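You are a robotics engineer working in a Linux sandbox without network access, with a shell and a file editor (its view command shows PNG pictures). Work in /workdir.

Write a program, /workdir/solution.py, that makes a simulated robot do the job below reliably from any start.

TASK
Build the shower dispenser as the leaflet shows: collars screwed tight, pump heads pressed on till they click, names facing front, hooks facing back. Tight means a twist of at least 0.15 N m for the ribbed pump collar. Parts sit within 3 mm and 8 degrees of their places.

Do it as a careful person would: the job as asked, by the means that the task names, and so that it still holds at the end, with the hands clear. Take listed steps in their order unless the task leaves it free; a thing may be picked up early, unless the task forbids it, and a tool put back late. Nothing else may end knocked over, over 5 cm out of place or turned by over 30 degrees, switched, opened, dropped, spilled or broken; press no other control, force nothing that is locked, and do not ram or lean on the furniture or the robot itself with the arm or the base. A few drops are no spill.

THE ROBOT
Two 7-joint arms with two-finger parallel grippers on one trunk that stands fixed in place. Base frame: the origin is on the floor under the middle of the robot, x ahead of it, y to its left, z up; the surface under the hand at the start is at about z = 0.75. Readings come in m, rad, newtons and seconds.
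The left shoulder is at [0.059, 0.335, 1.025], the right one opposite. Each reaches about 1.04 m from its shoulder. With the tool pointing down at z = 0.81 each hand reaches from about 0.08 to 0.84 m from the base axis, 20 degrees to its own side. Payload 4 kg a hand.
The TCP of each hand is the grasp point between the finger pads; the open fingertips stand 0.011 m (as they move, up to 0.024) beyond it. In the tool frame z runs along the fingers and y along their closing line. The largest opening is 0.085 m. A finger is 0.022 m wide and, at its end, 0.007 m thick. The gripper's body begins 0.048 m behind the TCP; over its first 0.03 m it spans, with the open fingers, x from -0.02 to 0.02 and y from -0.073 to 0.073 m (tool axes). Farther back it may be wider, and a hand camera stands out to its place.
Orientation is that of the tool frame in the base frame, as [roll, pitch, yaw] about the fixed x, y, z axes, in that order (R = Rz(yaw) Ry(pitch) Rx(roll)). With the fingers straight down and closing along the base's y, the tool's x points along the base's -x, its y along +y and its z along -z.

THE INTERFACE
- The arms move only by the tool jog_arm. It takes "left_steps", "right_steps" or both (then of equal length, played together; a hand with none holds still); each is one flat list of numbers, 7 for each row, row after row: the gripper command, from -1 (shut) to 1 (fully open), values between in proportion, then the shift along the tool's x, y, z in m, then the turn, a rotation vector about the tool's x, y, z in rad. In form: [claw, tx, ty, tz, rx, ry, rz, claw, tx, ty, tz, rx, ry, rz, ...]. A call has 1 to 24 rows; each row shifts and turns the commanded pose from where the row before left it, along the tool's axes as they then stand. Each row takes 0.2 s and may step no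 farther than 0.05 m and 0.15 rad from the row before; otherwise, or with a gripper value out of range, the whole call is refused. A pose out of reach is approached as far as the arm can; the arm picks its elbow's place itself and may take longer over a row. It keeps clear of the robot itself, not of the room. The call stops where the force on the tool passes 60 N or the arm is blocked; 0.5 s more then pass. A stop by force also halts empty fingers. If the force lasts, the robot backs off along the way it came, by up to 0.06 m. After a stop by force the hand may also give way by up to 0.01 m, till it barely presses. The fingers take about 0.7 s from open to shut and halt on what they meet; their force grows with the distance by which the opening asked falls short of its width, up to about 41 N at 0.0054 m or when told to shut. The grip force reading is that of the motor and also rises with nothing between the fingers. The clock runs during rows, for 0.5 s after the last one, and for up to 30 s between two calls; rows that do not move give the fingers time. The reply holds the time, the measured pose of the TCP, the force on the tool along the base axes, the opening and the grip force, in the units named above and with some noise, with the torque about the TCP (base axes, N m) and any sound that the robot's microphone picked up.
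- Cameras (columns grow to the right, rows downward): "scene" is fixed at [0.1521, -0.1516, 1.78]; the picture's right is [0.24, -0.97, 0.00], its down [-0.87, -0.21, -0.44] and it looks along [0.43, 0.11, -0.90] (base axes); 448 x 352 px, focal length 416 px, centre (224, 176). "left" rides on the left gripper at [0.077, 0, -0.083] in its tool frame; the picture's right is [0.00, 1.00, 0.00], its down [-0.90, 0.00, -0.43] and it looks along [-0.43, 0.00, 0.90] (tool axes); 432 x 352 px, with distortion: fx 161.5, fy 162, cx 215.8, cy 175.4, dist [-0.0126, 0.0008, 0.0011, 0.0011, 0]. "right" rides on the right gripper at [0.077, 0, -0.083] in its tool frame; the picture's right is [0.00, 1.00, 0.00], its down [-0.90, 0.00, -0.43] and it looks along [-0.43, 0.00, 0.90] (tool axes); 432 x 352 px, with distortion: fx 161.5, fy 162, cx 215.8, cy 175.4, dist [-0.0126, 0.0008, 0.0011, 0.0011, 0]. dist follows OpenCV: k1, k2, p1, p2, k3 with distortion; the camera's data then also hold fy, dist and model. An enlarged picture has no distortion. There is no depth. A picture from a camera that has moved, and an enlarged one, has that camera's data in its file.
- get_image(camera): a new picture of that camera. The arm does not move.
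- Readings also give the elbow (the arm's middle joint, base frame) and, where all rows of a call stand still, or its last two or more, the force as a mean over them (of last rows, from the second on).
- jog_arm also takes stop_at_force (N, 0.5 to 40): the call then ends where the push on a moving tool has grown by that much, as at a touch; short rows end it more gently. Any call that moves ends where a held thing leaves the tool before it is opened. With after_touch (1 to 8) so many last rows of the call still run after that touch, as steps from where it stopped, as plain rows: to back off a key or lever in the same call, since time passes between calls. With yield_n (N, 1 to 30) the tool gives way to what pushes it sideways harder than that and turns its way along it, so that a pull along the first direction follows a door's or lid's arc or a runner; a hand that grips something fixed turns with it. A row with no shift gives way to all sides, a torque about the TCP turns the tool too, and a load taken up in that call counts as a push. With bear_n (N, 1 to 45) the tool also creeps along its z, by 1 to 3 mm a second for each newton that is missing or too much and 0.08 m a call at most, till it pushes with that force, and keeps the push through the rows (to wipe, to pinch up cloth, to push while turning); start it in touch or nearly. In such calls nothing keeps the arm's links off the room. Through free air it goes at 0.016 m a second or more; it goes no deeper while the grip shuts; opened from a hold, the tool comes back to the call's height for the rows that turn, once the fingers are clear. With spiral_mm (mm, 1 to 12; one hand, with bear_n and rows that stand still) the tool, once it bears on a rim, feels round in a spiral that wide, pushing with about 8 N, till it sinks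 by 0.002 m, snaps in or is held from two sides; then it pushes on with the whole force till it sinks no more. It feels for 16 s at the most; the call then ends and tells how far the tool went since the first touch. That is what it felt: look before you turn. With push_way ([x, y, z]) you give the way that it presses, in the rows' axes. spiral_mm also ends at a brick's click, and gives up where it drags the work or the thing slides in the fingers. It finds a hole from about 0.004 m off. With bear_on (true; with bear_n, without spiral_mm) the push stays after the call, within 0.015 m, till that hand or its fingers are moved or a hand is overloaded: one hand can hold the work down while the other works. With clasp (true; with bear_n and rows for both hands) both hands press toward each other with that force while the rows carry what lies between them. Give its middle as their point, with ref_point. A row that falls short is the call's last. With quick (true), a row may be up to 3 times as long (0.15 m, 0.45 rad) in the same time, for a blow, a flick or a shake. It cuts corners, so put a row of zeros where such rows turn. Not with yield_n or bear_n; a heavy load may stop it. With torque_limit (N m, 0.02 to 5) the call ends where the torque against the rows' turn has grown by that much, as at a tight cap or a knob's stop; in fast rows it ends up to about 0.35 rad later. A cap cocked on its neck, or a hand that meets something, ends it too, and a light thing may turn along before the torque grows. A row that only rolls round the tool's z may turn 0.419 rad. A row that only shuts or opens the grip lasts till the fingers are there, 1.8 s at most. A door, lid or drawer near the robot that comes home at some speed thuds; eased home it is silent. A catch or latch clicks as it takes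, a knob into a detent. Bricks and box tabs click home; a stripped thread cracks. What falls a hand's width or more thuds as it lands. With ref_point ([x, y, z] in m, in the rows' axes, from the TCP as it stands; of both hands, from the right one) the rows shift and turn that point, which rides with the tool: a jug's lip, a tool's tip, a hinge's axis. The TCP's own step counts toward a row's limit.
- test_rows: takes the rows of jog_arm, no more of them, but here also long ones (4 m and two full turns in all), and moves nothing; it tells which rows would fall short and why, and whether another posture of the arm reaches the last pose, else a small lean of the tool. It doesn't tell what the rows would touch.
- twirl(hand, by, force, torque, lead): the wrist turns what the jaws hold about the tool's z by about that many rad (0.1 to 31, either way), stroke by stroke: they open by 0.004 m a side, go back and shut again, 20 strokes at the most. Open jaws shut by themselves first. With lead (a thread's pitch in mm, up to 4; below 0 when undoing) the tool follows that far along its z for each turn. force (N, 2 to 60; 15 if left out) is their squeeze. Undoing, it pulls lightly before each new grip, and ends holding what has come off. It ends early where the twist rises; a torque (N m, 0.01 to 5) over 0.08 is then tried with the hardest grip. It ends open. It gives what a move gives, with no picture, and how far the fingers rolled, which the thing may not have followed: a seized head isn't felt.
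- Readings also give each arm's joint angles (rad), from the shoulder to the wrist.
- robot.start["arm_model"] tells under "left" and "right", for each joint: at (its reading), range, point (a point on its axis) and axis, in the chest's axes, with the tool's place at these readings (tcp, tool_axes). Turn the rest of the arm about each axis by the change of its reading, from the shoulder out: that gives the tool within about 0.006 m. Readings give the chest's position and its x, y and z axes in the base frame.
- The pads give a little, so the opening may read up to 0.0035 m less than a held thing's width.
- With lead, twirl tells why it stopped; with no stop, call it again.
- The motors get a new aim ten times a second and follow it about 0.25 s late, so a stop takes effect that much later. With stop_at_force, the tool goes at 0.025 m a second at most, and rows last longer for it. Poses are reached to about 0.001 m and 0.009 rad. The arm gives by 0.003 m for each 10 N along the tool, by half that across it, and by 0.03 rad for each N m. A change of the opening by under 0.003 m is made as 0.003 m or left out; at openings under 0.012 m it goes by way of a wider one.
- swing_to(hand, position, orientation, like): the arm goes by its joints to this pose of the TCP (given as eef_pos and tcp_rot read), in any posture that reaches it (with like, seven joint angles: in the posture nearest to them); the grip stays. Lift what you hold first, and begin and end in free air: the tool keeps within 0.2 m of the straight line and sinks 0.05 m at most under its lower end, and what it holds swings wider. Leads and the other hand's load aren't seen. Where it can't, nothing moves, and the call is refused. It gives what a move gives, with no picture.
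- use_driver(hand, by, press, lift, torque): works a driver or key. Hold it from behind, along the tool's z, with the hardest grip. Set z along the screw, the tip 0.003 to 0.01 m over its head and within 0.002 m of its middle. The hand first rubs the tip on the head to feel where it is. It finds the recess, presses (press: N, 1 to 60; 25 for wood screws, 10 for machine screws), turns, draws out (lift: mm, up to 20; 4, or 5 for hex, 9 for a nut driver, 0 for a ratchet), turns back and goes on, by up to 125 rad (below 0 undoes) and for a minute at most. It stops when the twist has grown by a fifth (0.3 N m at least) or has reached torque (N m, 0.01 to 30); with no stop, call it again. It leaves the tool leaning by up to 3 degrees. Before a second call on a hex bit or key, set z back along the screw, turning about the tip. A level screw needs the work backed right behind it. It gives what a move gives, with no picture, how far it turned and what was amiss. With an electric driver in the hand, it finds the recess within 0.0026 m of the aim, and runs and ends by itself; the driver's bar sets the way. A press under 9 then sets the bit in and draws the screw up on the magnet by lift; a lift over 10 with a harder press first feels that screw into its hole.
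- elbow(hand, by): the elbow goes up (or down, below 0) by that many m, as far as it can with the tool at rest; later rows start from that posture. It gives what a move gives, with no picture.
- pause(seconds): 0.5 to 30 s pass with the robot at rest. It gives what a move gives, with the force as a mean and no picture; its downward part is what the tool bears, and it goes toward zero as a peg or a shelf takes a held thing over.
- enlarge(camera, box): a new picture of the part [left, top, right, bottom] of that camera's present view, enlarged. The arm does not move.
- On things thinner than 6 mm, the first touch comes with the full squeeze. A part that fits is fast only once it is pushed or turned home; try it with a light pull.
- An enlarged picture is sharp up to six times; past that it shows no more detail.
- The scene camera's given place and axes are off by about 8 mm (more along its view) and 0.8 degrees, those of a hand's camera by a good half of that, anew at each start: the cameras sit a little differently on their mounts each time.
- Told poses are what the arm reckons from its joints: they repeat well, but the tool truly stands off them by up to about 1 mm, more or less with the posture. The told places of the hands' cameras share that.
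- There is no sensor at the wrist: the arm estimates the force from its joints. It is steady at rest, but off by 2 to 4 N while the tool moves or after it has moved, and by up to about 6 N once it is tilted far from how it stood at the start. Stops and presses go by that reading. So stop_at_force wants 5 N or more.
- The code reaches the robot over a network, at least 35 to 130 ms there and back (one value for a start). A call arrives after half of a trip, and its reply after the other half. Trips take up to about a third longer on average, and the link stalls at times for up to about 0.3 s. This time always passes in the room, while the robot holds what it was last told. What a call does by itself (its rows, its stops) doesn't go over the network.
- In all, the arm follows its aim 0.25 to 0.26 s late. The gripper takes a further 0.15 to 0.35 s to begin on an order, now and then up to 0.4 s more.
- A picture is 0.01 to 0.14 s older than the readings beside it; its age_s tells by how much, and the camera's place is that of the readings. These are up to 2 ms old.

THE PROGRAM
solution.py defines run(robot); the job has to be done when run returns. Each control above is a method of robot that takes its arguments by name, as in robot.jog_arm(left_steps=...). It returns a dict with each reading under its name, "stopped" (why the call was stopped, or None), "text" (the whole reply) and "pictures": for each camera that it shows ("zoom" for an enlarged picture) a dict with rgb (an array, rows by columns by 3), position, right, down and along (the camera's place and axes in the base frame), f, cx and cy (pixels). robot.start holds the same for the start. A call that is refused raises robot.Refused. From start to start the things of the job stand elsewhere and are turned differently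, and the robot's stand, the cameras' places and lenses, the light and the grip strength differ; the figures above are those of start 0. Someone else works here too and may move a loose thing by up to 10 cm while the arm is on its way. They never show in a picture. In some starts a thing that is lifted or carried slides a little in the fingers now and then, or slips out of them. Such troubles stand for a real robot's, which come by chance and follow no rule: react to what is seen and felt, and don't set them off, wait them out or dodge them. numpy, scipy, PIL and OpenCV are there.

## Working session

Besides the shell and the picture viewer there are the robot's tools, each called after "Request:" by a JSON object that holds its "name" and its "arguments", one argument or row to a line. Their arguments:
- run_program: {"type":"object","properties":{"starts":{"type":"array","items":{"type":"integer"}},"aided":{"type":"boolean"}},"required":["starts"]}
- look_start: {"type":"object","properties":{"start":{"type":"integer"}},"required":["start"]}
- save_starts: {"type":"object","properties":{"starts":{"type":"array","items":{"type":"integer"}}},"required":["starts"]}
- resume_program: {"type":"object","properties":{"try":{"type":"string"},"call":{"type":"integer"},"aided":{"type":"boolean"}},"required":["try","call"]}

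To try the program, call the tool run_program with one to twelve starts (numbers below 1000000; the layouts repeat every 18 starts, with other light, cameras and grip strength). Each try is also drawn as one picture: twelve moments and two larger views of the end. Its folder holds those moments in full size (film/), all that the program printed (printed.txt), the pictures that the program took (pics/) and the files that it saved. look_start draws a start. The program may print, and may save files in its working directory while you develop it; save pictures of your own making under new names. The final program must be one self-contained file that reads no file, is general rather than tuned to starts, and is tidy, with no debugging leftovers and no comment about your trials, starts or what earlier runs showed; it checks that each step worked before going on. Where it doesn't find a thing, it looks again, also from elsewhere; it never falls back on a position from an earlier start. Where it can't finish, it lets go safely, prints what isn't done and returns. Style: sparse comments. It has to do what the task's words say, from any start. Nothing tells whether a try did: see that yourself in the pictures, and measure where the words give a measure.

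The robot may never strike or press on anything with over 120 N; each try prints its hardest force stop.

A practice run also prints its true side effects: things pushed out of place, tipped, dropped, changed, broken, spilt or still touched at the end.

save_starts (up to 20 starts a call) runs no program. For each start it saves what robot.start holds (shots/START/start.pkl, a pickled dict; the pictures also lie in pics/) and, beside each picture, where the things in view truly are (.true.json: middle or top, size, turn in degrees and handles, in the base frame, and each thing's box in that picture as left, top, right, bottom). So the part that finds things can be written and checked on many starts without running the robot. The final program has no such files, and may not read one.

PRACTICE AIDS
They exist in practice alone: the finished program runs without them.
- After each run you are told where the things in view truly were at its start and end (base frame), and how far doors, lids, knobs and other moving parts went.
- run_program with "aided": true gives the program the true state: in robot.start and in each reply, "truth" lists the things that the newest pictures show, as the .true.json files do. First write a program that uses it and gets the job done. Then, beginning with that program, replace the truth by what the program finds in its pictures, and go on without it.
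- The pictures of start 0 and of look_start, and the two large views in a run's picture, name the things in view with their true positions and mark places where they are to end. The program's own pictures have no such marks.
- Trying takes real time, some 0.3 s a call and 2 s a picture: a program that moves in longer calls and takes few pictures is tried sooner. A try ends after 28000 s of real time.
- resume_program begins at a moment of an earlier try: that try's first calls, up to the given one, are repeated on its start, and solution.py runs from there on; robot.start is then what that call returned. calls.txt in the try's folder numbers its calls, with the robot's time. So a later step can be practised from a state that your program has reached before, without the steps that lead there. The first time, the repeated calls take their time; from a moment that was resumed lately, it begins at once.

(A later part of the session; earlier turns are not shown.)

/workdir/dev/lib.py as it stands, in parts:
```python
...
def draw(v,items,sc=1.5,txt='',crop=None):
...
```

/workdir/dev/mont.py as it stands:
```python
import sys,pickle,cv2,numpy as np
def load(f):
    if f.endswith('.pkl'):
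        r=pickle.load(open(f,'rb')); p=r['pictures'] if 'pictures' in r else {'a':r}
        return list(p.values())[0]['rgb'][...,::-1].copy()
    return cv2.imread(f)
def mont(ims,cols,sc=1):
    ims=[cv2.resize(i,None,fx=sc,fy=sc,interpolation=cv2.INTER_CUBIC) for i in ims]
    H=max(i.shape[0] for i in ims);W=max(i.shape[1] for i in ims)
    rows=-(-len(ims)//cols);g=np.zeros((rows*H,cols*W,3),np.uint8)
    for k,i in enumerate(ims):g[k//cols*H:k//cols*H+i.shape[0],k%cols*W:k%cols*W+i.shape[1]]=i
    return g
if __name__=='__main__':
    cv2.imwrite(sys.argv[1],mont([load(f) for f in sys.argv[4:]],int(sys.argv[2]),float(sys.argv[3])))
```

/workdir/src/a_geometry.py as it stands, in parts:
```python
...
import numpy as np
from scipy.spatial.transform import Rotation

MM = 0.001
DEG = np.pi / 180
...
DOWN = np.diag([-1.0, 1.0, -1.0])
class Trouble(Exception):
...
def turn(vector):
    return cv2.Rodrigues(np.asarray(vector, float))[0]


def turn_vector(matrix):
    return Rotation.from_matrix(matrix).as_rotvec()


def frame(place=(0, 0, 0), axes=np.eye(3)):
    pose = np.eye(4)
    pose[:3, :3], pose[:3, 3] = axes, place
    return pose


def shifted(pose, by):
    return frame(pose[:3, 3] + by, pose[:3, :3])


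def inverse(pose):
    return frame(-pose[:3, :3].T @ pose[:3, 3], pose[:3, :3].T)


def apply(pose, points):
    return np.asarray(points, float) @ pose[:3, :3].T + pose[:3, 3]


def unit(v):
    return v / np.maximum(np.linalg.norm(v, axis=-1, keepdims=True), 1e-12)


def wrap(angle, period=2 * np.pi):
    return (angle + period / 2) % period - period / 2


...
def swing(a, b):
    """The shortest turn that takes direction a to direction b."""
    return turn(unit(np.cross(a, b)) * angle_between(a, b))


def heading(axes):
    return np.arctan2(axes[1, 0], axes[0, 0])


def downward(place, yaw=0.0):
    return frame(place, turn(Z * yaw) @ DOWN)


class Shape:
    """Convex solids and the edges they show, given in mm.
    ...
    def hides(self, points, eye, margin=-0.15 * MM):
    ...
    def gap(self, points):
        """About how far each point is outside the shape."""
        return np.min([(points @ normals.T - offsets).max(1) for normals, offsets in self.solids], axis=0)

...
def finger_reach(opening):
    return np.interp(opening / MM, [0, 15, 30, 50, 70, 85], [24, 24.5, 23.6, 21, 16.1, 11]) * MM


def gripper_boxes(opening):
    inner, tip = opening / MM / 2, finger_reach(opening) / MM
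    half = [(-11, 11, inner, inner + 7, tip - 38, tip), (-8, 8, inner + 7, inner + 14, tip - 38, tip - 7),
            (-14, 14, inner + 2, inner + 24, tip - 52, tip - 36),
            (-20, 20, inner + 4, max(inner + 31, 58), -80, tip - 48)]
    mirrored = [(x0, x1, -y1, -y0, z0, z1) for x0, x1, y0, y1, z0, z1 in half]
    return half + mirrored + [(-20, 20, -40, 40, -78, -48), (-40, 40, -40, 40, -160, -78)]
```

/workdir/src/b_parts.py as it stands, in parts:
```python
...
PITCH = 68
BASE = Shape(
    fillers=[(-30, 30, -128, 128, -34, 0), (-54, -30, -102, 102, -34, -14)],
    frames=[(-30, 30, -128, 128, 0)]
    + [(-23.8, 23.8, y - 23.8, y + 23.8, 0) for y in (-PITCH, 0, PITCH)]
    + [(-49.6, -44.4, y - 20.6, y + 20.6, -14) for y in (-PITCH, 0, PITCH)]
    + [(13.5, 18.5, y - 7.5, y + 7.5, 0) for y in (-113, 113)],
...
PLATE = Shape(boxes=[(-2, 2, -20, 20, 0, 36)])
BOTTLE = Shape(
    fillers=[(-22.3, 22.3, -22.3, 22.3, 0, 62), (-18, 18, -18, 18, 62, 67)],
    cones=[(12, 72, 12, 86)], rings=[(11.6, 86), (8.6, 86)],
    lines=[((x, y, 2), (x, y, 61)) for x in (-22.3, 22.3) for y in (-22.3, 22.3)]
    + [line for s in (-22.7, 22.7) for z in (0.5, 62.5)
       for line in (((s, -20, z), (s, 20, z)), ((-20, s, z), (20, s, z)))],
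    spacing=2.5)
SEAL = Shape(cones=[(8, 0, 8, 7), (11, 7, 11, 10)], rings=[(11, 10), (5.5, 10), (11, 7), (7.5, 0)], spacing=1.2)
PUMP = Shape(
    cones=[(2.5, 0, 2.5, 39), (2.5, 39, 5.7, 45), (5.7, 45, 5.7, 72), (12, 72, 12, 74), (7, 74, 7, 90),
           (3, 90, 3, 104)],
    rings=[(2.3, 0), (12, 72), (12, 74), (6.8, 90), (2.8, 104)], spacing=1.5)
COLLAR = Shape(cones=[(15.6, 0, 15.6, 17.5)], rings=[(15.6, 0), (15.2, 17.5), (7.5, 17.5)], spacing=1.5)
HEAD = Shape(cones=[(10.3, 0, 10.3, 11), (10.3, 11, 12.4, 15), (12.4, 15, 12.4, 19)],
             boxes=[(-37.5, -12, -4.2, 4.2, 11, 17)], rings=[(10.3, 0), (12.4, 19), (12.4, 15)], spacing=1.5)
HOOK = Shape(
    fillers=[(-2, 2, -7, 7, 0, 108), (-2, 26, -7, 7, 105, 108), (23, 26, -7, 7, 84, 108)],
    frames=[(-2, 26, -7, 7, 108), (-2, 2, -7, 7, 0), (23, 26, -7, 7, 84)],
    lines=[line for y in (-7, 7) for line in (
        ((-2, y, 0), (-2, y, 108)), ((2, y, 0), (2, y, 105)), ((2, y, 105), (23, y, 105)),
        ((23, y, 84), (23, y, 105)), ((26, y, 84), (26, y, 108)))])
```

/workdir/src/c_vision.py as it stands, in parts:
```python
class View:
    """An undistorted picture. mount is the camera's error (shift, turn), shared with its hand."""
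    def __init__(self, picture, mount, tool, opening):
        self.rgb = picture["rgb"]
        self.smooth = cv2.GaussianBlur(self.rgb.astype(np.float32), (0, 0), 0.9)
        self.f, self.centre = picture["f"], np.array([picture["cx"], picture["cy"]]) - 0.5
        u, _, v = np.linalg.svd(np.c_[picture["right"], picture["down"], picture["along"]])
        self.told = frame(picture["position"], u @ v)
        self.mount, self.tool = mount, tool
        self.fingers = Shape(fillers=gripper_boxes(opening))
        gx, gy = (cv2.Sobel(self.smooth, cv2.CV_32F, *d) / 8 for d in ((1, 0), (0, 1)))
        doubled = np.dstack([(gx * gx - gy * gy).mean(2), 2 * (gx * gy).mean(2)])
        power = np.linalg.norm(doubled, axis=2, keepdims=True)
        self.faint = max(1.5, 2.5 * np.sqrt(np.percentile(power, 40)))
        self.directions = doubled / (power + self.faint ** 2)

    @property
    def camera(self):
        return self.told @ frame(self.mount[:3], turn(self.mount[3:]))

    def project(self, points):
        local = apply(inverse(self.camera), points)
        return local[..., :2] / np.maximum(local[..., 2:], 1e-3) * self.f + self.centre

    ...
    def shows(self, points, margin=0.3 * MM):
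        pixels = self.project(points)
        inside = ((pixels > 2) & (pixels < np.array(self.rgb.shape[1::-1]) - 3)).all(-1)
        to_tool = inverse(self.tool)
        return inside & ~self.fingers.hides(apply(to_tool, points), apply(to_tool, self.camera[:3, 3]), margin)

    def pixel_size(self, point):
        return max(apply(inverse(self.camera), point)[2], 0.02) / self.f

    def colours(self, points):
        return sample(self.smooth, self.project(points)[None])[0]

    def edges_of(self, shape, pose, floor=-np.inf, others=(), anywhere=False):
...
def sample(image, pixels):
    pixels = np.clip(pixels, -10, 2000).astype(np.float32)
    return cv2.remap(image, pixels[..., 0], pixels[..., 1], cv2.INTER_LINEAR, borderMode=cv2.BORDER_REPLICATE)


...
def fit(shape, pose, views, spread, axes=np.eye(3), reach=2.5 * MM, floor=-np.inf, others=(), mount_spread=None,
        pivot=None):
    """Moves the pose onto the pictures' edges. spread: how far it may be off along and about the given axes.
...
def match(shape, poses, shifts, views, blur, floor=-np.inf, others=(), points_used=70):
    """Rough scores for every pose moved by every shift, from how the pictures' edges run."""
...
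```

View /workdir/tmp/a.png

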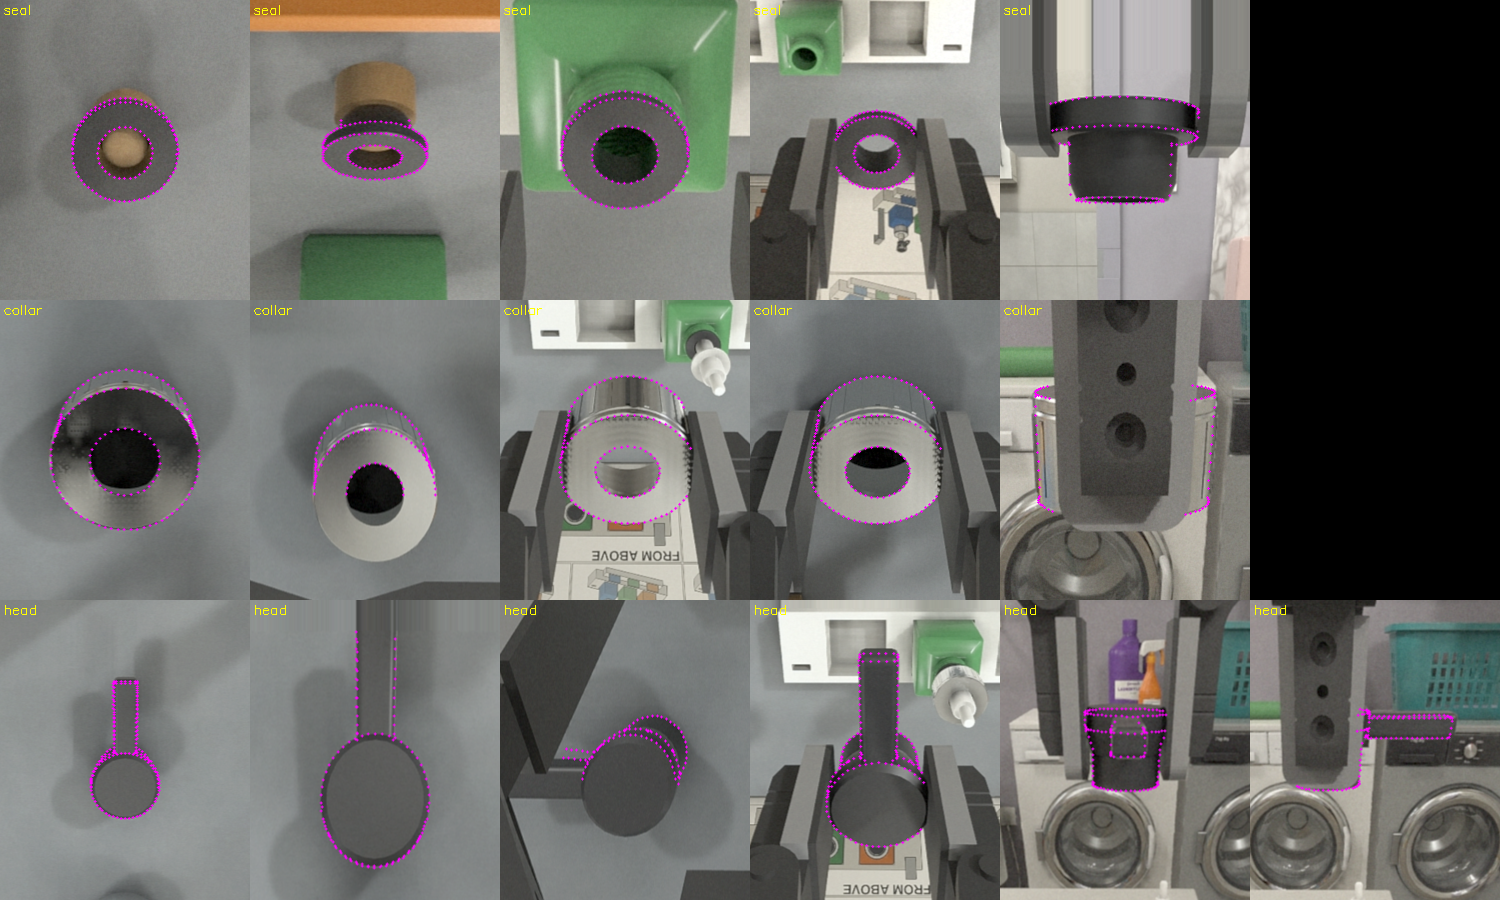

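View /workdir/tmp/b.png

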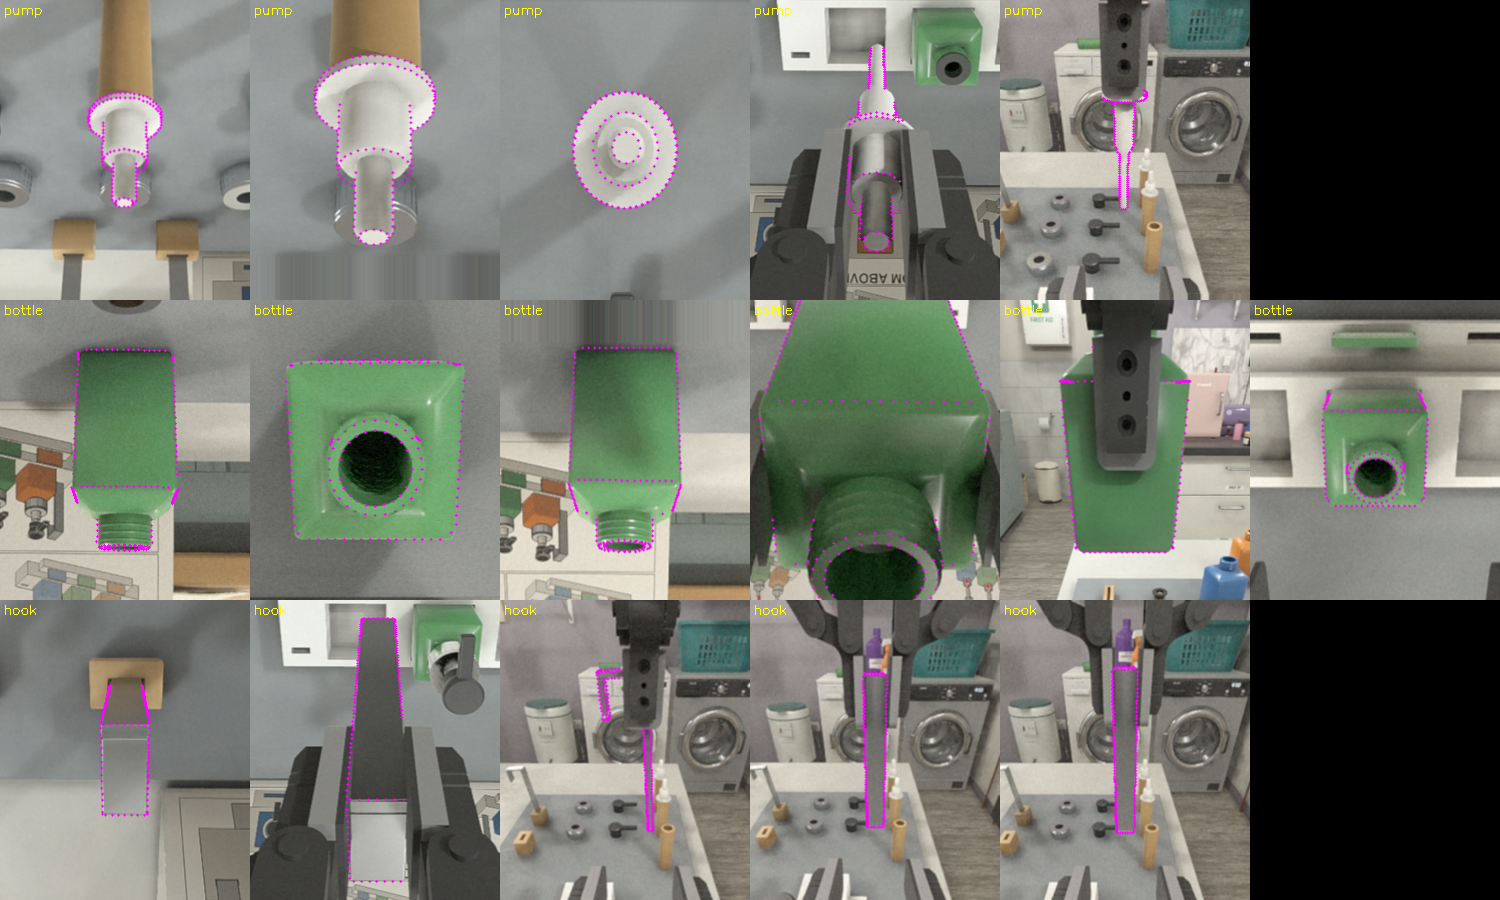

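```bash
cd /workdir; python3 - <<'EOF'
s=open('src/b_parts.py').read()
s=s[:s.index('BOTTLE = ')]+'''BOTTLE = Shape(
    fillers=[(-22.2, 22.2, -22.2, 22.2, 2, 61), (-18, 18, -18, 18, 61, 67)],
    cones=[(12.2, 73, 12.2, 85)], rings=[(11.4, 85.9), (8.8, 85.9)],
    lines=[((x, y, 3), (x, y, 60)) for x in (-22.4, 22.4) for y in (-22.4, 22.4)]
    + [line for s in (-22.9, 22.9) for z in (1.5, 64)
       for line in (((s, -20, z), (s, 20, z)), ((-20, s, z), (20, s, z)))],
    spacing=2.5)
SEAL = Shape(cones=[(8, 0, 8, 7.2), (11.85, 7.2, 11.85, 10)],
             rings=[(11.85, 10), (6.15, 10), (11.85, 7.2), (7.2, 0)], spacing=1.2)
PUMP = Shape(
    cones=[(2.6, 0, 2.6, 39), (2.6, 39, 5.7, 45), (5.7, 45, 5.7, 72), (12, 72, 12, 74), (7, 74, 7, 90),
           (3.5, 90, 3.5, 104)],
    rings=[(2.3, 0), (12, 72), (12, 74), (6.8, 90), (2.7, 104.2)], spacing=1.5)
COLLAR = Shape(cones=[(16.1, 0, 16.1, 17.5)], rings=[(16.3, 0), (16, 17.5), (7.55, 17.5)], spacing=1.5)
HEAD = Shape(cones=[(10.3, 0, 10.3, 10.5), (10.3, 10.5, 12.4, 15), (12.4, 15, 12.4, 19)],
             boxes=[(-37.2, -12, -4.05, 4.05, 11.7, 17.6)], rings=[(10.3, 0), (12.4, 19), (12.4, 15)], spacing=1.5)
'''+s[s.index('HOOK = '):]+'''
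COLOURS = {"orange": (5, 45), "green": (85, 165), "blue": (190, 245)}
BASE_HEIGHT = 34 * MM
MAT_THICKNESS = 10 * MM


class Rest:
    """A way for a part to stand or lie: its attitude, its origin's height over the mat, what a holder hides."""

    def __init__(self, height, axes=np.eye(3), period=2 * np.pi, hidden=-50, play=0.15):
        self.height, self.axes, self.period, self.hidden, self.play = height * MM, axes, period, hidden * MM, play * DEG


class Kind:
    """In mm: width between the pads, tips the fingertips' height on the part, seat its place in the base,
    entry how far it goes in, hidden how much of it is then out of sight."""

    def __init__(self, name, shape, width, tips, period, seat, entry, hidden, rests, grip_x=0):
        self.name, self.shape, self.period, self.rests = name, shape, period, rests
        self.width, self.tips, self.grip_x = width * MM, tips * MM, grip_x * MM
        self.seat, self.entry, self.hidden = np.multiply(seat, MM), entry * MM, hidden * MM


QUARTER, HALF, WHOLE = np.pi / 2, np.pi, 2 * np.pi
PLATES = Kind("name plate", PLATE, 40, 22, HALF, (-47, 0, -28), 14, 15, [Rest(2, period=HALF, hidden=17, play=1)])
BOTTLES = Kind("bottle", BOTTLE, 46, 40, QUARTER, (0, 0, -26), 26, 27, [
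    Rest(0, period=QUARTER, play=1), Rest(-10, period=QUARTER, play=1),
    Rest(23, turn(Y * QUARTER), play=2), Rest(13, turn(Y * QUARTER), play=2)]
    + [Rest(-3, turn(Y * 15 * DEG) @ turn(Z * a * DEG), play=8) for a in (0, 22, 45, 68)])
SEALS = Kind("neck seal", SEAL, 22, 6.3, 0, (0, 0, 53), 7, 7, [Rest(10, period=0)])
PUMPS = Kind("pump", PUMP, 14, 74.7, 0, (0, 0, -9), 72, 71, [Rest(2, period=0, hidden=73, play=0.5)])
COLLARS = Kind("collar", COLLAR, 31.2, 3, 0, (0, 0, 52), 29, -1, [Rest(0, period=0)])
HEADS = Kind("pump head", HEAD, 24.7, 4, WHOLE, (0, 0, 86), 9, -1, [Rest(0)])
HOOKS = Kind("hook", HOOK, 14, 92, WHOLE, (16, 0, -26), 26, 27, [Rest(1, turn(Y * 3 * DEG), hidden=22, play=1.5)],
             grip_x=2)


class Part:
    def __init__(self, kind, pose, rest, quality, colour=None):
        self.kind, self.pose, self.rest, self.quality, self.colour = kind, pose, rest, quality, colour
        self.seated = False

    def __str__(self):
        return f"{self.colour} {self.kind.name}" if self.colour else self.kind.name

    @property
    def middle(self):
        return apply(self.pose, self.kind.shape.middle)

    @property
    def cloud(self):
        return apply(self.pose, self.kind.shape.cloud)
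'''
open('src/b_parts.py','w').write(s)
s=open('src/c_vision.py').read()
s=s.replace('''        self.directions = doubled / (power + self.faint ** 2)
''','''        self.directions = doubled / (power + self.faint ** 2)
        self.busy = cv2.blur(np.linalg.norm(self.directions, axis=2), (9, 9))
        hue, saturation, value = cv2.split(cv2.cvtColor(self.smooth / 255, cv2.COLOR_RGB2HSV))
        self.tinted = {name: np.float32((hue > low) & (hue < high) & (saturation > 0.33) & (value > 0.08))
                       for name, (low, high) in COLOURS.items()}
''').replace('''    def colours(self, points):
        return sample(self.smooth, self.project(points)[None])[0]
''','''    def read(self, image, points):
        return sample(image, self.project(points)[None])[0]
''')
s+='''

def colour_share(shape, pose, colour, views, floor=-np.inf):
    points = apply(pose, shape.middle + 0.7 * (shape.cloud - shape.middle))
    points = points[points[:, 2] > floor + 2 * MM]
    seen = [view.read(view.tinted[colour], points)[view.shows(points)] for view in views]
    seen = np.concatenate(seen)
    return seen.mean() if len(seen) > 5 else 0.0


def candidates(shape, rest, level, views, low, high, colour=None, grid=2.5 * MM, yaws=None, tile=0.09):
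    """(score, pose) of the best match in each patch where the shape's middle may lie between low and high."""
    if yaws is None:
        spread = np.linalg.norm(((shape.cloud - shape.middle) @ rest.axes.T)[:, :2], axis=1).max()
        yaws = np.linspace(0, rest.period, max(1, round(rest.period * spread / (1.7 * grid))), endpoint=False)
    in_sight = shape.cloud[(shape.cloud @ rest.axes.T)[:, 2] + rest.height > rest.hidden]
    middle = (in_sight.min(0) + in_sight.max(0)) / 2
    height = level + rest.height + (rest.axes @ middle)[2]
    steps = np.arange(-tile / 2, tile / 2, grid)
    all_shifts = np.array([(a, b, 0) for a in steps for b in steps])
    found = []
    for x, y in itertools.product(*(np.arange(a, b, tile) + tile / 2 for a, b in zip(low, high))):
        places = all_shifts + (x, y, height)
        likely, sighted = np.zeros(len(places)), np.zeros(len(places))
        for view in views:
            size = max(3, int(2 * shape.radius / view.pixel_size(places[0])))
            hint = view.tinted[colour] if colour else cv2.dilate(view.busy, np.ones((size // 2 + 1,) * 2))
            sighted += view.shows(places)
            likely += view.shows(places) * view.read(hint, places)
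        shifts = all_shifts[(likely > (0.6 if colour else 0.3) * sighted) & (places[:, :2] <= high).all(1)]
        if not len(shifts):
            continue
        turns = [turn(Z * yaw) @ rest.axes for yaw in yaws]
        poses = [frame((x, y, height) - axes @ middle, axes) for axes in turns]
        scores = match(shape, poses, shifts, views, grid / 2, level + rest.hidden)
        for _ in range(3):
            i, k = np.unravel_index(scores.argmax(), scores.shape)
            if scores[i, k] > 0.08:
                found.append((scores[i, k], shifted(poses[i], shifts[k])))
            scores[:, np.linalg.norm(shifts - shifts[k], axis=1) < 4 * grid] = 0
    return sorted(found, key=lambda c: -c[0])


def refined(kind, rest, level, pose, views, colour=None, reach=3 * MM):
    """The part fitted near the pose, as it rests."""
    floor = level + rest.hidden
    spread = [4 * MM, 4 * MM, 0.3 * MM + 0.03 * rest.play, rest.play, rest.play, 0.15 if rest.period else 0]
    pose = fit(kind.shape, pose, views, spread, reach=reach, floor=floor)
    quality = support(kind.shape, pose, views, floor)
    if colour:
        quality *= min(1, colour_share(kind.shape, pose, colour, views, floor) / 0.7)
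    return Part(kind, pose, rest, quality, colour)


def spot(kind, level, views, low, high, colour=None, rests=None, tries=14):
    """Possible parts of a kind in the pictures, the best first and no two in one place."""
    grid = 3.5 * MM if kind is BOTTLES else 2.5 * MM
    guesses = [(score, rest, pose) for rest in rests or kind.rests
               for score, pose in candidates(kind.shape, rest, level, views, low, high, colour, grid)[:tries]]
    guesses.sort(key=lambda g: -g[0])
    parts = [refined(kind, rest, level, pose, views, colour, 1.3 * grid) for _, rest, pose in guesses[:tries]]
    distinct = []
    for part in sorted(parts, key=lambda p: -p.quality):
        if all(np.linalg.norm(part.middle - other.middle) > kind.shape.radius for other in distinct):
            distinct.append(part)
    return distinct
'''
open('src/c_vision.py','w').write(s)
EOF
cat > src/d_hand.py <<'EOF'


class Link:
    """The robot and its newest readings."""

    def __init__(self, robot):
        self.robot, self.readings, self.heard = robot, robot.start, ""

    def do(self, control, **arguments):
        self.readings = getattr(self.robot, control)(**arguments)
        self.heard += str(self.readings.get("heard", ""))
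        return self.readings


class Hand:
    CAMERA = frame([0.077, 0, -0.083], np.array([[0, -0.903, -0.430], [1, 0, 0], [0, -0.430, 0.903]]))

    def __init__(self, link, name):
        self.link, self.name, self.side = link, name, 1 if name == "left" else -1
        self.aim, self.claw = self.pose, 1.0
        self.mount = np.zeros(6)
        self.base = None

    def reading(self, key):
        return self.link.readings[f"{self.name}_{key}"]

    @property
    def pose(self):
        return frame(self.reading("eef_pos"), Rotation.from_euler("xyz", self.reading("tcp_rot")).as_matrix())

    @property
    def opening(self):
        return self.reading("opening")

    def attitude(self, pose):
        """The tool's lean from straight down, and its yaw counted within the wrist's range."""
        lean = swing(-Z, pose[:3, 2])
        return turn_vector(lean), self.side * 2.35 + wrap(heading(lean.T @ pose[:3, :3] @ DOWN) - self.side * 2.35)

    def send(self, poses, **options):
        """Plays the poses as rows. True if the arm was stopped on the way."""
        for first in range(0, len(poses), 24):
            batch, rows, start = poses[first:first + 24], [], self.aim
            for pose in batch:
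                step = inverse(self.aim) @ pose
                rows += [self.claw, *step[:3, 3], *turn_vector(step[:3, :3])]
                self.aim = pose
            if self.link.do("jog_arm", **{f"{self.name}_steps": [float(v) for v in rows]}, **options)["stopped"]:
                way = unit(self.aim[:3, 3] - start[:3, 3])
                on_line = shifted(start, way * (way @ (self.pose[:3, 3] - start[:3, 3])))
                self.aim = on_line if self.near(on_line) else self.pose
                return True
        return False

    def near(self, pose, slack=1.0):
        off = inverse(self.pose) @ pose
        return (np.linalg.norm(off[:3, 3]) < 1.8 * MM * slack
                and np.linalg.norm(turn_vector(off[:3, :3])) < 0.016 * slack)

    def path(self, targets, step):
        poses, start = [], self.aim
        lean, yaw = self.attitude(start)
        wrist = self.side * (2.5 - self.reading("joint angles")[6])
        yaw = wrist + wrap(yaw - wrist)
        for target in targets:
            new_lean, new_yaw = self.attitude(target)
            way = target[:3, 3] - start[:3, 3]
            angle = np.linalg.norm(new_lean - lean) + abs(new_yaw - yaw)
            n = int(max(1, np.ceil(np.linalg.norm(way) / step), np.ceil(angle / 0.135)))
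            for t in np.arange(1, n + 1) / n:
                axes = turn(lean + t * (new_lean - lean)) @ turn(Z * (yaw + t * (new_yaw - yaw))) @ DOWN
                poses.append(frame(start[:3, 3] + t * way, axes))
            start, lean, yaw = target, new_lean, new_yaw
        return poses

    def go(self, *targets, step=0.04):
        """Moves through free air to the last target and comes to rest there."""
        for _ in range(4):
            if self.send(self.path(targets, step) + [targets[-1]] * 2):
                raise Trouble(f"the {self.name} arm met something")
            if not self.near(self.aim):
                self.send([self.aim] * 4)
            if self.near(self.aim):
                return
            self.aim, targets = self.pose, targets[-1:]
        if not self.near(targets[-1], 3):
            raise Trouble(f"the {self.name} arm can't reach its place")

    def trim(self, point, place, tolerance=0.3 * MM):
        """Brings a point fixed to the tool over a place."""
        for _ in range(5):
            error = (place - apply(self.pose, point)) * [1, 1, 0]
            if np.linalg.norm(error) < tolerance:
                return
            self.send([shifted(self.aim, 0.65 * error)] * 2)

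    def feel(self, by, force=6, step=2 * MM):
        """Moves till a touch. True if there was one."""
        return self.send(self.path([shifted(self.aim, by)], step), stop_at_force=force)

    def grip(self, opening):
        self.claw = float(np.clip(opening / 0.0425 - 1, -1, 1))
        self.send([self.aim])

    def look(self, points, border=8 * MM):
        """An enlarged picture that takes in the points."""
        points = np.reshape(points, (-1, 3))
        camera = self.pose @ self.CAMERA @ frame(self.mount[:3], turn(self.mount[3:]))
        local = apply(inverse(camera), points)
        depth = np.maximum(local[:, 2:], 0.02)
        size, f = np.array([432, 352]), self.link.robot.start["pictures"][self.name]["f"]
        low = np.clip(((local[:, :2] - border) / depth).min(0) * f + size / 2, 0, size)
        high = np.clip(((local[:, :2] + border) / depth).max(0) * f + size / 2, 0, size)
        half = size * np.clip(((high - low) / size).max(), 1 / 6, 0.9) / 2
        middle = np.clip((low + high) / 2, half, size - half)
        box = [int(round(v)) for v in (*(middle - half), *(middle + half))]
        picture = self.link.robot.enlarge(camera=self.name, box=box)["pictures"]["zoom"]
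        return View(picture, self.mount, self.pose, self.opening)
EOF
cat > src/e_job.py <<'EOF'


def corners(centre, half):
    return np.asarray(centre) + np.array(list(itertools.product((-1, 1), repeat=3))) * half


class Job:
    def __init__(self, robot):
        self.link = Link(robot)
        self.left, self.right = Hand(self.link, "left"), Hand(self.link, "right")
        self.parts = []

    # Getting about

    def level(self, hand):
        return hand.base[2, 3] - BASE_HEIGHT

    def travel(self, hand, target, load=None):
        """Up, across and down, over whatever stands near the way. load: the held part's points in the tool frame."""
        start, end = hand.aim[:3, 3], target[:3, 3]
        way = (end - start)[:2]
        height = hand.base[2, 3] + (0.135 if load is None else 0.04)
        points = np.array([[0, 0, 0.025]]) if load is None else np.vstack([load, [0, 0, 0.025]])
        hang = max(-(points @ pose[2, :3]).min() for pose in (hand.aim, target))
        for part in self.parts:
            if part.pose is not None:
                offset = part.middle[:2] - start[:2]
                t = np.clip(offset @ way / max(way @ way, 1e-9), 0, 1)
                if np.linalg.norm(offset - t * way) < 0.13:
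                    height = max(height, part.cloud[:, 2].max() + 0.012 + hang)
        height = max(height, hand.base[2, 3] + 0.012 + hang, min(start[2], end[2]))
        up = shifted(hand.aim, Z * max(0, height - start[2]))
        over = shifted(target, Z * max(0, height - end[2]))
        hand.go(up, over, target, step=0.04 if load is None else 0.025)

    def park(self, hand):
        self.travel(hand, downward(apply(hand.base, [-0.06, hand.side * 0.33, 0.22]), hand.side * 0.3))

    # Finding the base, the order and the parts

    def find_base(self):
        hands = (self.left, self.right)
        level = 0.76
        for attempt in range(3):
            views = [hand.look(corners([0.56, hand.pose[1, 3] - hand.side * 0.18, level], [0.15, 0.3, 0]))
                     for hand in hands]
            guesses = candidates(BASE, Rest(34), level, views, (0.36, -0.4), (0.76, 0.4), grid=5 * MM,
                                 yaws=np.arange(-30, 31, 3) * DEG, tile=0.2)
            for _, pose in guesses[:4]:
                poses = [fit(BASE, pose, [view], [0.01, 0.01, 0.01, 0.02, 0.02, 0.05], reach=8 * MM) for view in views]
                if max(support(BASE, pose, [view]) for pose, view in zip(poses, views)) > 0.5:
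                    self.left.base, self.right.base = (frame(p[:3, 3], turn(Z * heading(p))) for p in poses)
                    return
            for hand in hands:
                hand.go(downward([0.52 + 0.06 * attempt, hand.side * 0.2, 1.05]))
        raise Trouble("the base isn't found")

    def calibrate(self, hand):
        """Finds the base and the camera's mount together, from round the base and a touch on its top."""
        views, seen = [], []
        yaw = heading(hand.base)
        for place, twist in (((0.02, 0, 0.11), HALF), ((0.02, 0, 0.11), QUARTER), ((0.02, 0, 0.11), 0),
                             ((0.07, -0.06, 0.06), 0), ((0.07, 0.06, 0.06), 0)):
            target = downward(apply(hand.base, place), yaw + hand.side * twist)
            hand.go(target) if views else self.travel(hand, target)
            view = hand.look(apply(hand.base, BASE.cloud))
            steps = np.arange(-16, 17, 2) * MM
            shifts = np.array(list(itertools.product(steps, steps, (-8 * MM, -4 * MM, 0, 4 * MM, 8 * MM))))
            pose = shifted(hand.base, shifts[match(BASE, [hand.base], shifts, [view], MM, points_used=300).argmax()])
            pose = fit(BASE, pose, [view], [5 * MM] * 3 + [0.02] * 3, reach=4 * MM)
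            if support(BASE, pose, [view]) > 0.45:
                views.append(view)
                seen.append(apply(inverse(view.camera) @ pose, BASE.cloud[::10]))
        if len(views) < 3:
            raise Trouble("the base isn't seen well enough")

        def misfit(x):
            wanted = apply(frame(x[6:9], turn(Z * x[9])), BASE.cloud[::10])
            gaps = [apply(v.told @ frame(x[:3], turn(x[3:6])), p) - wanted for v, p in zip(views, seen)]
            return np.r_[np.ravel(gaps) / MM, x[:3] / (4 * MM), x[3:6] / 0.01]

        x = least_squares(misfit, np.r_[hand.mount, hand.base[:3, 3], yaw], x_scale=MM).x
        hand.mount[:], hand.base = x[:6], frame(x[6:9], turn(Z * x[9]))
        hand.grip(0)
        hand.go(downward(apply(hand.base, [-0.012, 0.11, 0.06]), yaw),
                downward(apply(hand.base, [-0.012, 0.11, 0.036]), yaw))
        if not hand.feel(-0.024 * Z, 5, 1.5 * MM):
            raise Trouble("the base isn't felt")
        rise = hand.pose[2, 3] - finger_reach(0) + 0.2 * MM - hand.base[2, 3]
        hand.go(shifted(hand.aim, 0.06 * Z))
        hand.mount[:3] += rise * views[0].told[2, :3]
        hand.base = fit(BASE, shifted(hand.base, rise * Z), views, [2 * MM, 2 * MM, 0, 0, 0, 0.01], reach=2 * MM,
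                        mount_spread=[2 * MM] * 3 + [0.01] * 3)
        if support(BASE, hand.base, views) < 0.45:
            raise Trouble("the camera can't be calibrated")

    def read_leaflet(self, hand):
        """The colours from left to right, by the largest drawing that shows the three side by side."""
        for aside, height in ((-0.06, 0.15), (0.04, 0.18), (-0.14, 0.2)):
            lean = turn(Z * heading(hand.base)) @ turn(-0.5 * Y) @ DOWN
            self.travel(hand, frame(apply(hand.base, [0.06, aside, height]), lean))
            view = hand.look(apply(hand.base, corners([0.21, 0, 0], [0.03, 0.22, 0.04])))
            blobs = []
            for colour in COLOURS:
                _, _, stats, centres = cv2.connectedComponentsWithStats(np.uint8(view.tinted[colour]))
                blobs.append([(colour, c, max(s[2:4])) for s, c in zip(stats[1:], centres[1:]) if s[4] > 30])
            rows = []
            for three in itertools.product(*blobs):
                names, centres, sizes = zip(*sorted(three, key=lambda blob: -blob[1][0]))
                size, (first, second) = np.mean(sizes), np.diff(centres, axis=0)
                if (np.ptp(sizes) < 0.3 * size and np.linalg.norm(first - second) < 0.3 * size
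                        and size < -first[0] < 2 * size and abs(first[1]) < 0.5 * size):
                    rows.append((size, names))
            if rows:
                return max(rows)[1]
        raise Trouble("the leaflet can't be read")

    def overview(self, hand, low, high, height=0.2):
        """Pictures from above that cover a stretch of the table."""
        views, level = [], self.level(hand)
        low, high = np.asarray(low), np.asarray(high)
        count = np.ceil((high - low) / (0.24, 0.24)).astype(int)
        for i, k in itertools.product(*map(range, count)):
            x, y = low + (high - low) * (np.array([i, count[1] - 1 - k if i % 2 else k]) + 0.5) / count
            self.travel(hand, downward([min(x + 0.04, hand.base[0, 3] + 0.16), y, level + height]))
            views.append(hand.look(corners([x, y, level], [0.11, 0.17, 0]), 0))
        return views

    def survey(self, hand, wanted):
        """Finds the parts on the hand's side of the base."""
        x, y = hand.base[:2, 3]
        ends = sorted((y + hand.side * 0.11, y + hand.side * 0.57))
        low, high = (x - 0.19, ends[0]), (x + 0.27, ends[1])
        hand.grip(0.085)
        views = self.overview(hand, low, high)
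        for kind, colour, count in wanted:
            found = spot(kind, self.level(hand), views, low, high, colour)
            self.parts += [part for part in found[:count] if part.quality > 0.3]

    # Handling

    def obstacles(self, hand, but):
        things = [(p.kind.shape, p.pose) for p in self.parts if p is not but and p.pose is not None]
        return things + [(BASE, hand.base)]

    def clearance(self, hand, part, pose, opening):
        """How far the gripper stays from other things as it comes in along its z."""
        boxes = np.array(gripper_boxes(opening)) * MM
        points = np.vstack([list(itertools.product(*(np.linspace(a, b, 5) for a, b in box.reshape(3, 2))))
                            for box in boxes])
        points = apply(pose, np.vstack([points, points - 0.02 * Z]))
        return min(shape.gap(apply(inverse(at), points)).min() for shape, at in self.obstacles(hand, part))

    def grasp_for(self, hand, part):
        """The tool's pose for taking the part from its top, and the room that it leaves."""
        kind, options = part.kind, []
        opening = kind.width + 14 * MM
        place = [kind.grip_x, 0, kind.tips + finger_reach(kind.width)]
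        for twist in np.arange(0, WHOLE, kind.period or QUARTER / 3):
            pose = part.pose @ downward(place, twist)
            yaw = hand.side * hand.attitude(pose)[1]
            if -0.45 < yaw < 5:
                room = self.clearance(hand, part, pose, opening)
                wish = QUARTER if kind is BOTTLES else 0
                options.append((min(room, 8 * MM) - abs(yaw - wish) * MM, room, twist, pose))
        if not options:
            raise Trouble(f"the {part} can't be reached")
        _, room, _, pose = max(options, key=lambda option: option[0])
        return pose, room

    def look_closely(self, hand, part):
        view = hand.look(part.cloud[part.cloud[:, 2] > self.level(hand) + part.rest.hidden], 12 * MM)
        again = refined(part.kind, part.rest, self.level(hand), part.pose, [view], part.colour)
        if again.quality > 0.4:
            part.pose = again.pose
        return again.quality > 0.4

    def pick(self, hand, part):
        """Takes the part and returns its pose in the tool frame."""
        kind = part.kind
        grasp, _ = self.grasp_for(hand, part)
        hand.grip(kind.width + 14 * MM)
        over = part.cloud[:, 2].max() + 0.045 - grasp[2, 3]
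        self.travel(hand, shifted(grasp, -over * grasp[:3, 2]))
        if not self.look_closely(hand, part):
            raise Trouble(f"the {part} isn't where it was")
        grasp, _ = self.grasp_for(hand, part)
        hand.go(shifted(grasp, -(over - 0.012) * grasp[:3, 2]))
        if hand.feel(grasp[:3, 3] - hand.aim[:3, 3], step=5 * MM):
            raise Trouble(f"something is in the way to the {part}")
        hand.trim(np.zeros(3), grasp[:3, 3], 0.5 * MM)
        hand.grip(0)
        if abs(hand.opening - kind.width) > 3 * MM:
            raise Trouble(f"the {part} isn't gripped")
        hold = inverse(hand.pose) @ part.pose
        hold[1, 3] -= apply(hold, [kind.grip_x, 0, kind.tips + 0.01])[1]
        part.pose = None
        hold = self.look_in_hand(hand, part, hold)
        lift = max(0.012, part.rest.hidden + 0.008)
        hand.go(shifted(hand.aim, lift * (hand.pose @ hold)[:3, 2]), step=8 * MM)
        return hold

    def look_in_hand(self, hand, part, hold):
        shape, tool = part.kind.shape, hand.pose
        view = hand.look(apply(tool @ hold, shape.cloud))
        spread = [0.7 * MM, 0.3 * MM, 0.3 * MM, 0.005, 0.02 if part.kind is HOOKS else 0.005, 0.005]
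        pose = fit(shape, tool @ hold, [view], spread, tool[:3, :3], 1.5 * MM, pivot=apply(tool, 0.015 * Z))
        return inverse(tool) @ pose

    def seat_for(self, hand, kind, column):
        place = kind.seat + Y * column * (113 if kind is HOOKS else PITCH) * MM
        for part in self.parts:
            if part.seated and part.column == column and kind in (SEALS, PUMPS, COLLARS, HEADS):
                if part.kind in (BOTTLES, SEALS, PUMPS, COLLARS):
                    place[:2] = part.in_base[:2]
        return hand.base @ frame(place)

    def tool_for(self, hand, kind, hold, seat):
        """The tool's pose that brings the held part to its seat, turned as suits the wrist."""
        wish = hand.side * QUARTER if kind is BOTTLES else 0
        poses = [seat @ frame(axes=turn(Z * twist)) @ inverse(hold)
                 for twist in np.arange(0, WHOLE, kind.period or DEG)]
        return min(poses, key=lambda pose: abs(hand.attitude(pose)[1] - wish))

    def height_over(self, hand, hold, seat):
        return (hand.pose @ hold)[2, 3] - seat[2, 3]

    def lower_in(self, hand, part, hold, seat, inside):
        """Lowers the held part, trying round about if it meets a rim, till it is within `inside` of its seat."""
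        rings = [(0, 1), (0.7, 6), (1.4, 8), (2.2, 10)]
        offsets = [r * MM * turn(Z * WHOLE * (k + i / 2) / n)[:, 0] for i, (r, n) in enumerate(rings) for k in range(n)]
        for offset in offsets:
            hand.trim(hold[:3, 3], seat[:3, 3] + offset)
            hand.feel(-Z * (self.height_over(hand, hold, seat) + 4 * MM))
            if self.height_over(hand, hold, seat) < inside:
                return
            hand.send([shifted(hand.aim, 2.5 * MM * Z)] * 2)
        raise Trouble(f"the {part} doesn't go in")

    def screw(self, hand):
        for _ in range(3):
            reply = self.link.do("twirl", hand=hand.name, by=15, force=15, torque=0.25, lead=3)
            hand.aim, hand.claw = hand.pose, hand.opening / 0.0425 - 1
            if reply["stopped"] or reply["fingers rolled"] < 14:
                return

    def put(self, hand, part, hold, column):
        kind = part.kind
        seat = self.seat_for(hand, kind, column)
        clear = (kind.entry + (17 if kind is COLLARS else 8) * MM) * Z
        self.travel(hand, shifted(self.tool_for(hand, kind, hold, seat), clear), apply(hold, kind.shape.cloud))
        hold = self.look_in_hand(hand, part, hold)
        hand.go(shifted(self.tool_for(hand, kind, hold, seat), clear - 4 * MM * Z))
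        inside = {PUMPS: 34 * MM, COLLARS: 9 * MM, HEADS: 6.5 * MM, SEALS: 3 * MM}.get(kind, 2.5 * MM)
        self.lower_in(hand, part, hold, seat, inside)
        if kind in (PUMPS, HEADS):
            hand.feel(-Z * (self.height_over(hand, hold, seat) + 0.03), 30, 3 * MM)
        if kind is COLLARS:
            self.screw(hand)
        else:
            hand.grip(kind.width + 8 * MM)
        part.pose, part.seated, part.column = hand.pose @ hold, True, column
        top = part.cloud[:, 2].max()
        hand.go(shifted(hand.aim, Z * (top + 0.045 - hand.aim[2, 3])), step=0.015)
        self.inspect(hand, part, seat)

    def inspect(self, hand, part, seat):
        kind = part.kind
        floor = seat[2, 3] + kind.hidden
        cloud = apply(seat, kind.shape.cloud)
        view = hand.look(cloud[cloud[:, 2] > floor])
        spread = [MM, MM, 0.4 * MM, 0.01, 0.03 if kind is HOOKS else 0.01, 0.03 if kind.period else 0]
        part.pose = fit(kind.shape, seat, [view], spread, floor=floor)
        part.quality = support(kind.shape, part.pose, [view], floor)
        part.in_base = apply(inverse(hand.base) @ part.pose, [0, 0, max(kind.hidden, 0)])

    def mount_part(self, hand, kind, column, colour=None):
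        loose = [p for p in self.parts if p.kind is kind and p.colour == colour and not p.seated]
        if not loose:
            raise Trouble(f"no {kind.name} is found")
        part = max(loose, key=lambda p: p.middle[1] * -hand.side)
        self.put(hand, part, self.pick(hand, part), column)

    def build(self):
        left, right = self.left, self.right
        self.find_base()
        self.park(left)
        self.calibrate(right)
        order = self.read_leaflet(right)
        self.survey(right, [(PUMPS, None, 3), (COLLARS, None, 3), (HEADS, None, 3), (HOOKS, None, 2)])
        self.park(right)
        self.calibrate(left)
        self.survey(left, [(kind, colour, 1) for kind in (PLATES, BOTTLES) for colour in order] + [(SEALS, None, 3)])
        for kind in (PLATES, BOTTLES):
            for column, colour in zip((1, 0, -1), order):
                self.mount_part(left, kind, column, colour)
        for column in (-1, 0, 1):
            self.mount_part(left, SEALS, column)
        self.park(left)
        for kind in (PUMPS, COLLARS, HEADS):
            for column in (1, 0, -1):
                self.mount_part(right, kind, column)
        for column in (1, -1):
            self.mount_part(right, HOOKS, column)
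        self.park(right)


def run(robot):
    try:
        Job(robot).build()
    except Trouble as trouble:
        print("Not done:", trouble)
EOF
sed -i 's/^from scipy.spatial.transform import Rotation/from scipy.optimize import least_squares\n&/' src/a_geometry.py
cat > dev/tail.py <<'EOF'


# ---- dev logging ----
import pickle as _pk, time as _tm
np.set_printoptions(precision=1, suppress=True, linewidth=200)
_LOG = {'views': [], 'fits': [], 'truth': []}; _S = {'calls': 0, 'depth': 0, 'last': None}
_NAMES = {id(v): k for k, v in list(globals().items()) if isinstance(v, Shape)}
def _d(T):
    if T is None: return 'None'
    return '[%.1f %.1f %.1f|%.1f %.1f %.1f]' % (*(T[:3, 3] * 1000), *(Rotation.from_matrix(T[:3, :3]).as_euler('xyz') / DEG))
def _f(x):
    if isinstance(x, Part): return f'{x}{_d(x.pose)}q{x.quality:.2f}'
    if isinstance(x, Hand): return x.name[0]
    if isinstance(x, Kind): return x.name
    if isinstance(x, np.ndarray): return _d(x) if x.shape == (4, 4) else (str(x * 1000) if x.size < 7 else '..')
    if isinstance(x, (list, tuple)): return '(' + ' '.join(_f(v) for v in x[:5]) + ')'
    if isinstance(x, float): return '%.4f' % x
    if isinstance(x, (View, Rest)): return type(x).__name__[0]
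    return str(x)
def _say(*a): print('%d/%d' % (_S['calls'], len(_LOG['views'])), ' ' * _S['depth'] + ' '.join(map(str, a)))
_init = View.__init__
def _vinit(self, picture, mount, tool, opening):
    _init(self, picture, mount, tool, opening); self.n = len(_LOG['views'])
    _LOG['views'].append(dict(pic={k: v for k, v in picture.items() if k != 'rgb'}, mount=mount, tool=tool, opening=opening))
View.__init__ = _vinit
_sup = support
def support(shape, pose, views, floor=-np.inf, others=()):
    q = _sup(shape, pose, views, floor, others)
    _LOG['fits'].append(dict(shape=_NAMES.get(id(shape)), pose=pose, views=[v.n for v in views], floor=floor, q=q)); return q
_spot = spot
def spot(kind, *a, **k):
    t = _tm.process_time(); r = _spot(kind, *a, **k); _say('spot %.1fs' % (_tm.process_time() - t), _f(r[:5])); return r
class _Rob:
    def __init__(s, r): s.r = r; s.start = r.start; s.Refused = r.Refused
    def __getattr__(s, n):
        def call(**k):
            rep = getattr(s.r, n)(**k); _S['calls'] += 1
            if n == 'enlarge':
                _LOG['truth'].append(rep.get('truth'))
            h = k.get('hand') or ('left' if 'left_steps' in k else 'right')
            extra = [l[:200] for l in rep['text'].split('\n') if not l.startswith(('left_', 'right_', 'chest', 'clock', 'left joints', 'right joints', 'truth'))] if n != 'enlarge' else []
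            if extra or 'stop_at_force' in k and k['stop_at_force'] > 10:
                _say('>', n, k.get('stop_at_force', ''), np.array(rep[h + '_eef_pos']) * 1000, 'w%.1f' % (rep[h + '_opening'] * 1000), 'F', rep[h + '_contact_force'], ['touch' if 'changed by as much' in l else l for l in extra])
            return rep
        return call
def _wrap(cls, name, before=False):
    fn = getattr(cls, name, None)
    if fn is None: return
    def w(self, *a, **k):
        if before: _say('*' + name, *map(_f, a), 't=%.0f' % self.link.readings.get('clock', 0))
        _S['depth'] += 1
        try: r = fn(self, *a, **k)
        except Trouble as e:
            _say('!!', name, e); raise
        finally: _S['depth'] -= 1
        if not before: _say(name, *map(_f, a), '->', _f(r))
        if name == 'calibrate': _say('mount', a[0].mount * 1000, 'base', _d(a[0].base))
        return r
    setattr(cls, name, w)
for _n in ('calibrate', 'read_leaflet', 'look_closely', 'look_in_hand', 'inspect', 'lower_in', 'screw', 'press_home', 'check_base', 'reads_right'): _wrap(Job, _n)
for _n in ('mount_part', 'pick', 'put', 'search', 'stand_up', 'set_aside', 'set_down', 'recover'): _wrap(Job, _n, True)
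_run = run
def run(robot):
    t = _tm.time()
    try: _run(_Rob(robot))
    finally:
        _pk.dump(_LOG, open('log.pkl', 'wb')); print('\n' * 700 + 'real %.0f cpu %.0f' % (_tm.time() - t, _tm.process_time()))
EOF
cat > dev/build.py <<'EOF'
import glob,sys
s=''.join(open(f).read() for f in sorted(glob.glob('/workdir/src/*.py')))
if 'final' not in sys.argv: s+=open('/workdir/dev/tail.py').read()
for f in sys.argv[1:]:
    if f!='final': s+=open(f).read()
compile(s,'s','exec');open('/workdir/solution.py','w').write(s)
EOF
cat >> dev/lib.py <<'EOF'
class Run:
    def __init__(s,d):
        s.d=glob.glob(f'/workdir/runs/{d}*')[0];s.log=pickle.load(open(s.d+'/log.pkl','rb'));s.files=sorted(glob.glob(s.d+'/pics/*_zoom.png'))
        s.files=s.files[len(s.files)-len(s.log['views']):]
    def view(s,n):
        r=s.log['views'][n];v=View(dict(r['pic'],rgb=cv2.imread(s.files[n])[...,::-1].copy()),r['mount'].copy(),r['tool'],r['opening']);v.n=n;return v
    def show(s,n,sc=1.0,top=1):
        F=sorted([f for f in s.log['fits'] if n in f['views']],key=lambda f:-f['q'])[:top]
        return draw(s.view(n),[(globals()[f['shape']],f['pose'],dict(floor=f['floor'])) for f in F if f['shape']],sc,f"{n} "+' '.join('%s %.2f'%(f['shape'],f['q']) for f in F[:1]))
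EOF
cat > dev/show.py <<'EOF'
# show.py RUN cols scale views... (ranges a-b allowed) -> tmp/a.png
exec(open('/workdir/dev/lib.py').read())
r=Run(sys.argv[1]);ns=[]
for a in sys.argv[4:]:
    p=list(map(int,a.split('-')));ns+=range(p[0],p[-1]+1)
cv2.imwrite('/workdir/tmp/a.png',mont([r.show(n,float(sys.argv[3])) for n in ns],int(sys.argv[2])))
EOF
python3 dev/build.py
```

```text
(no output)
```

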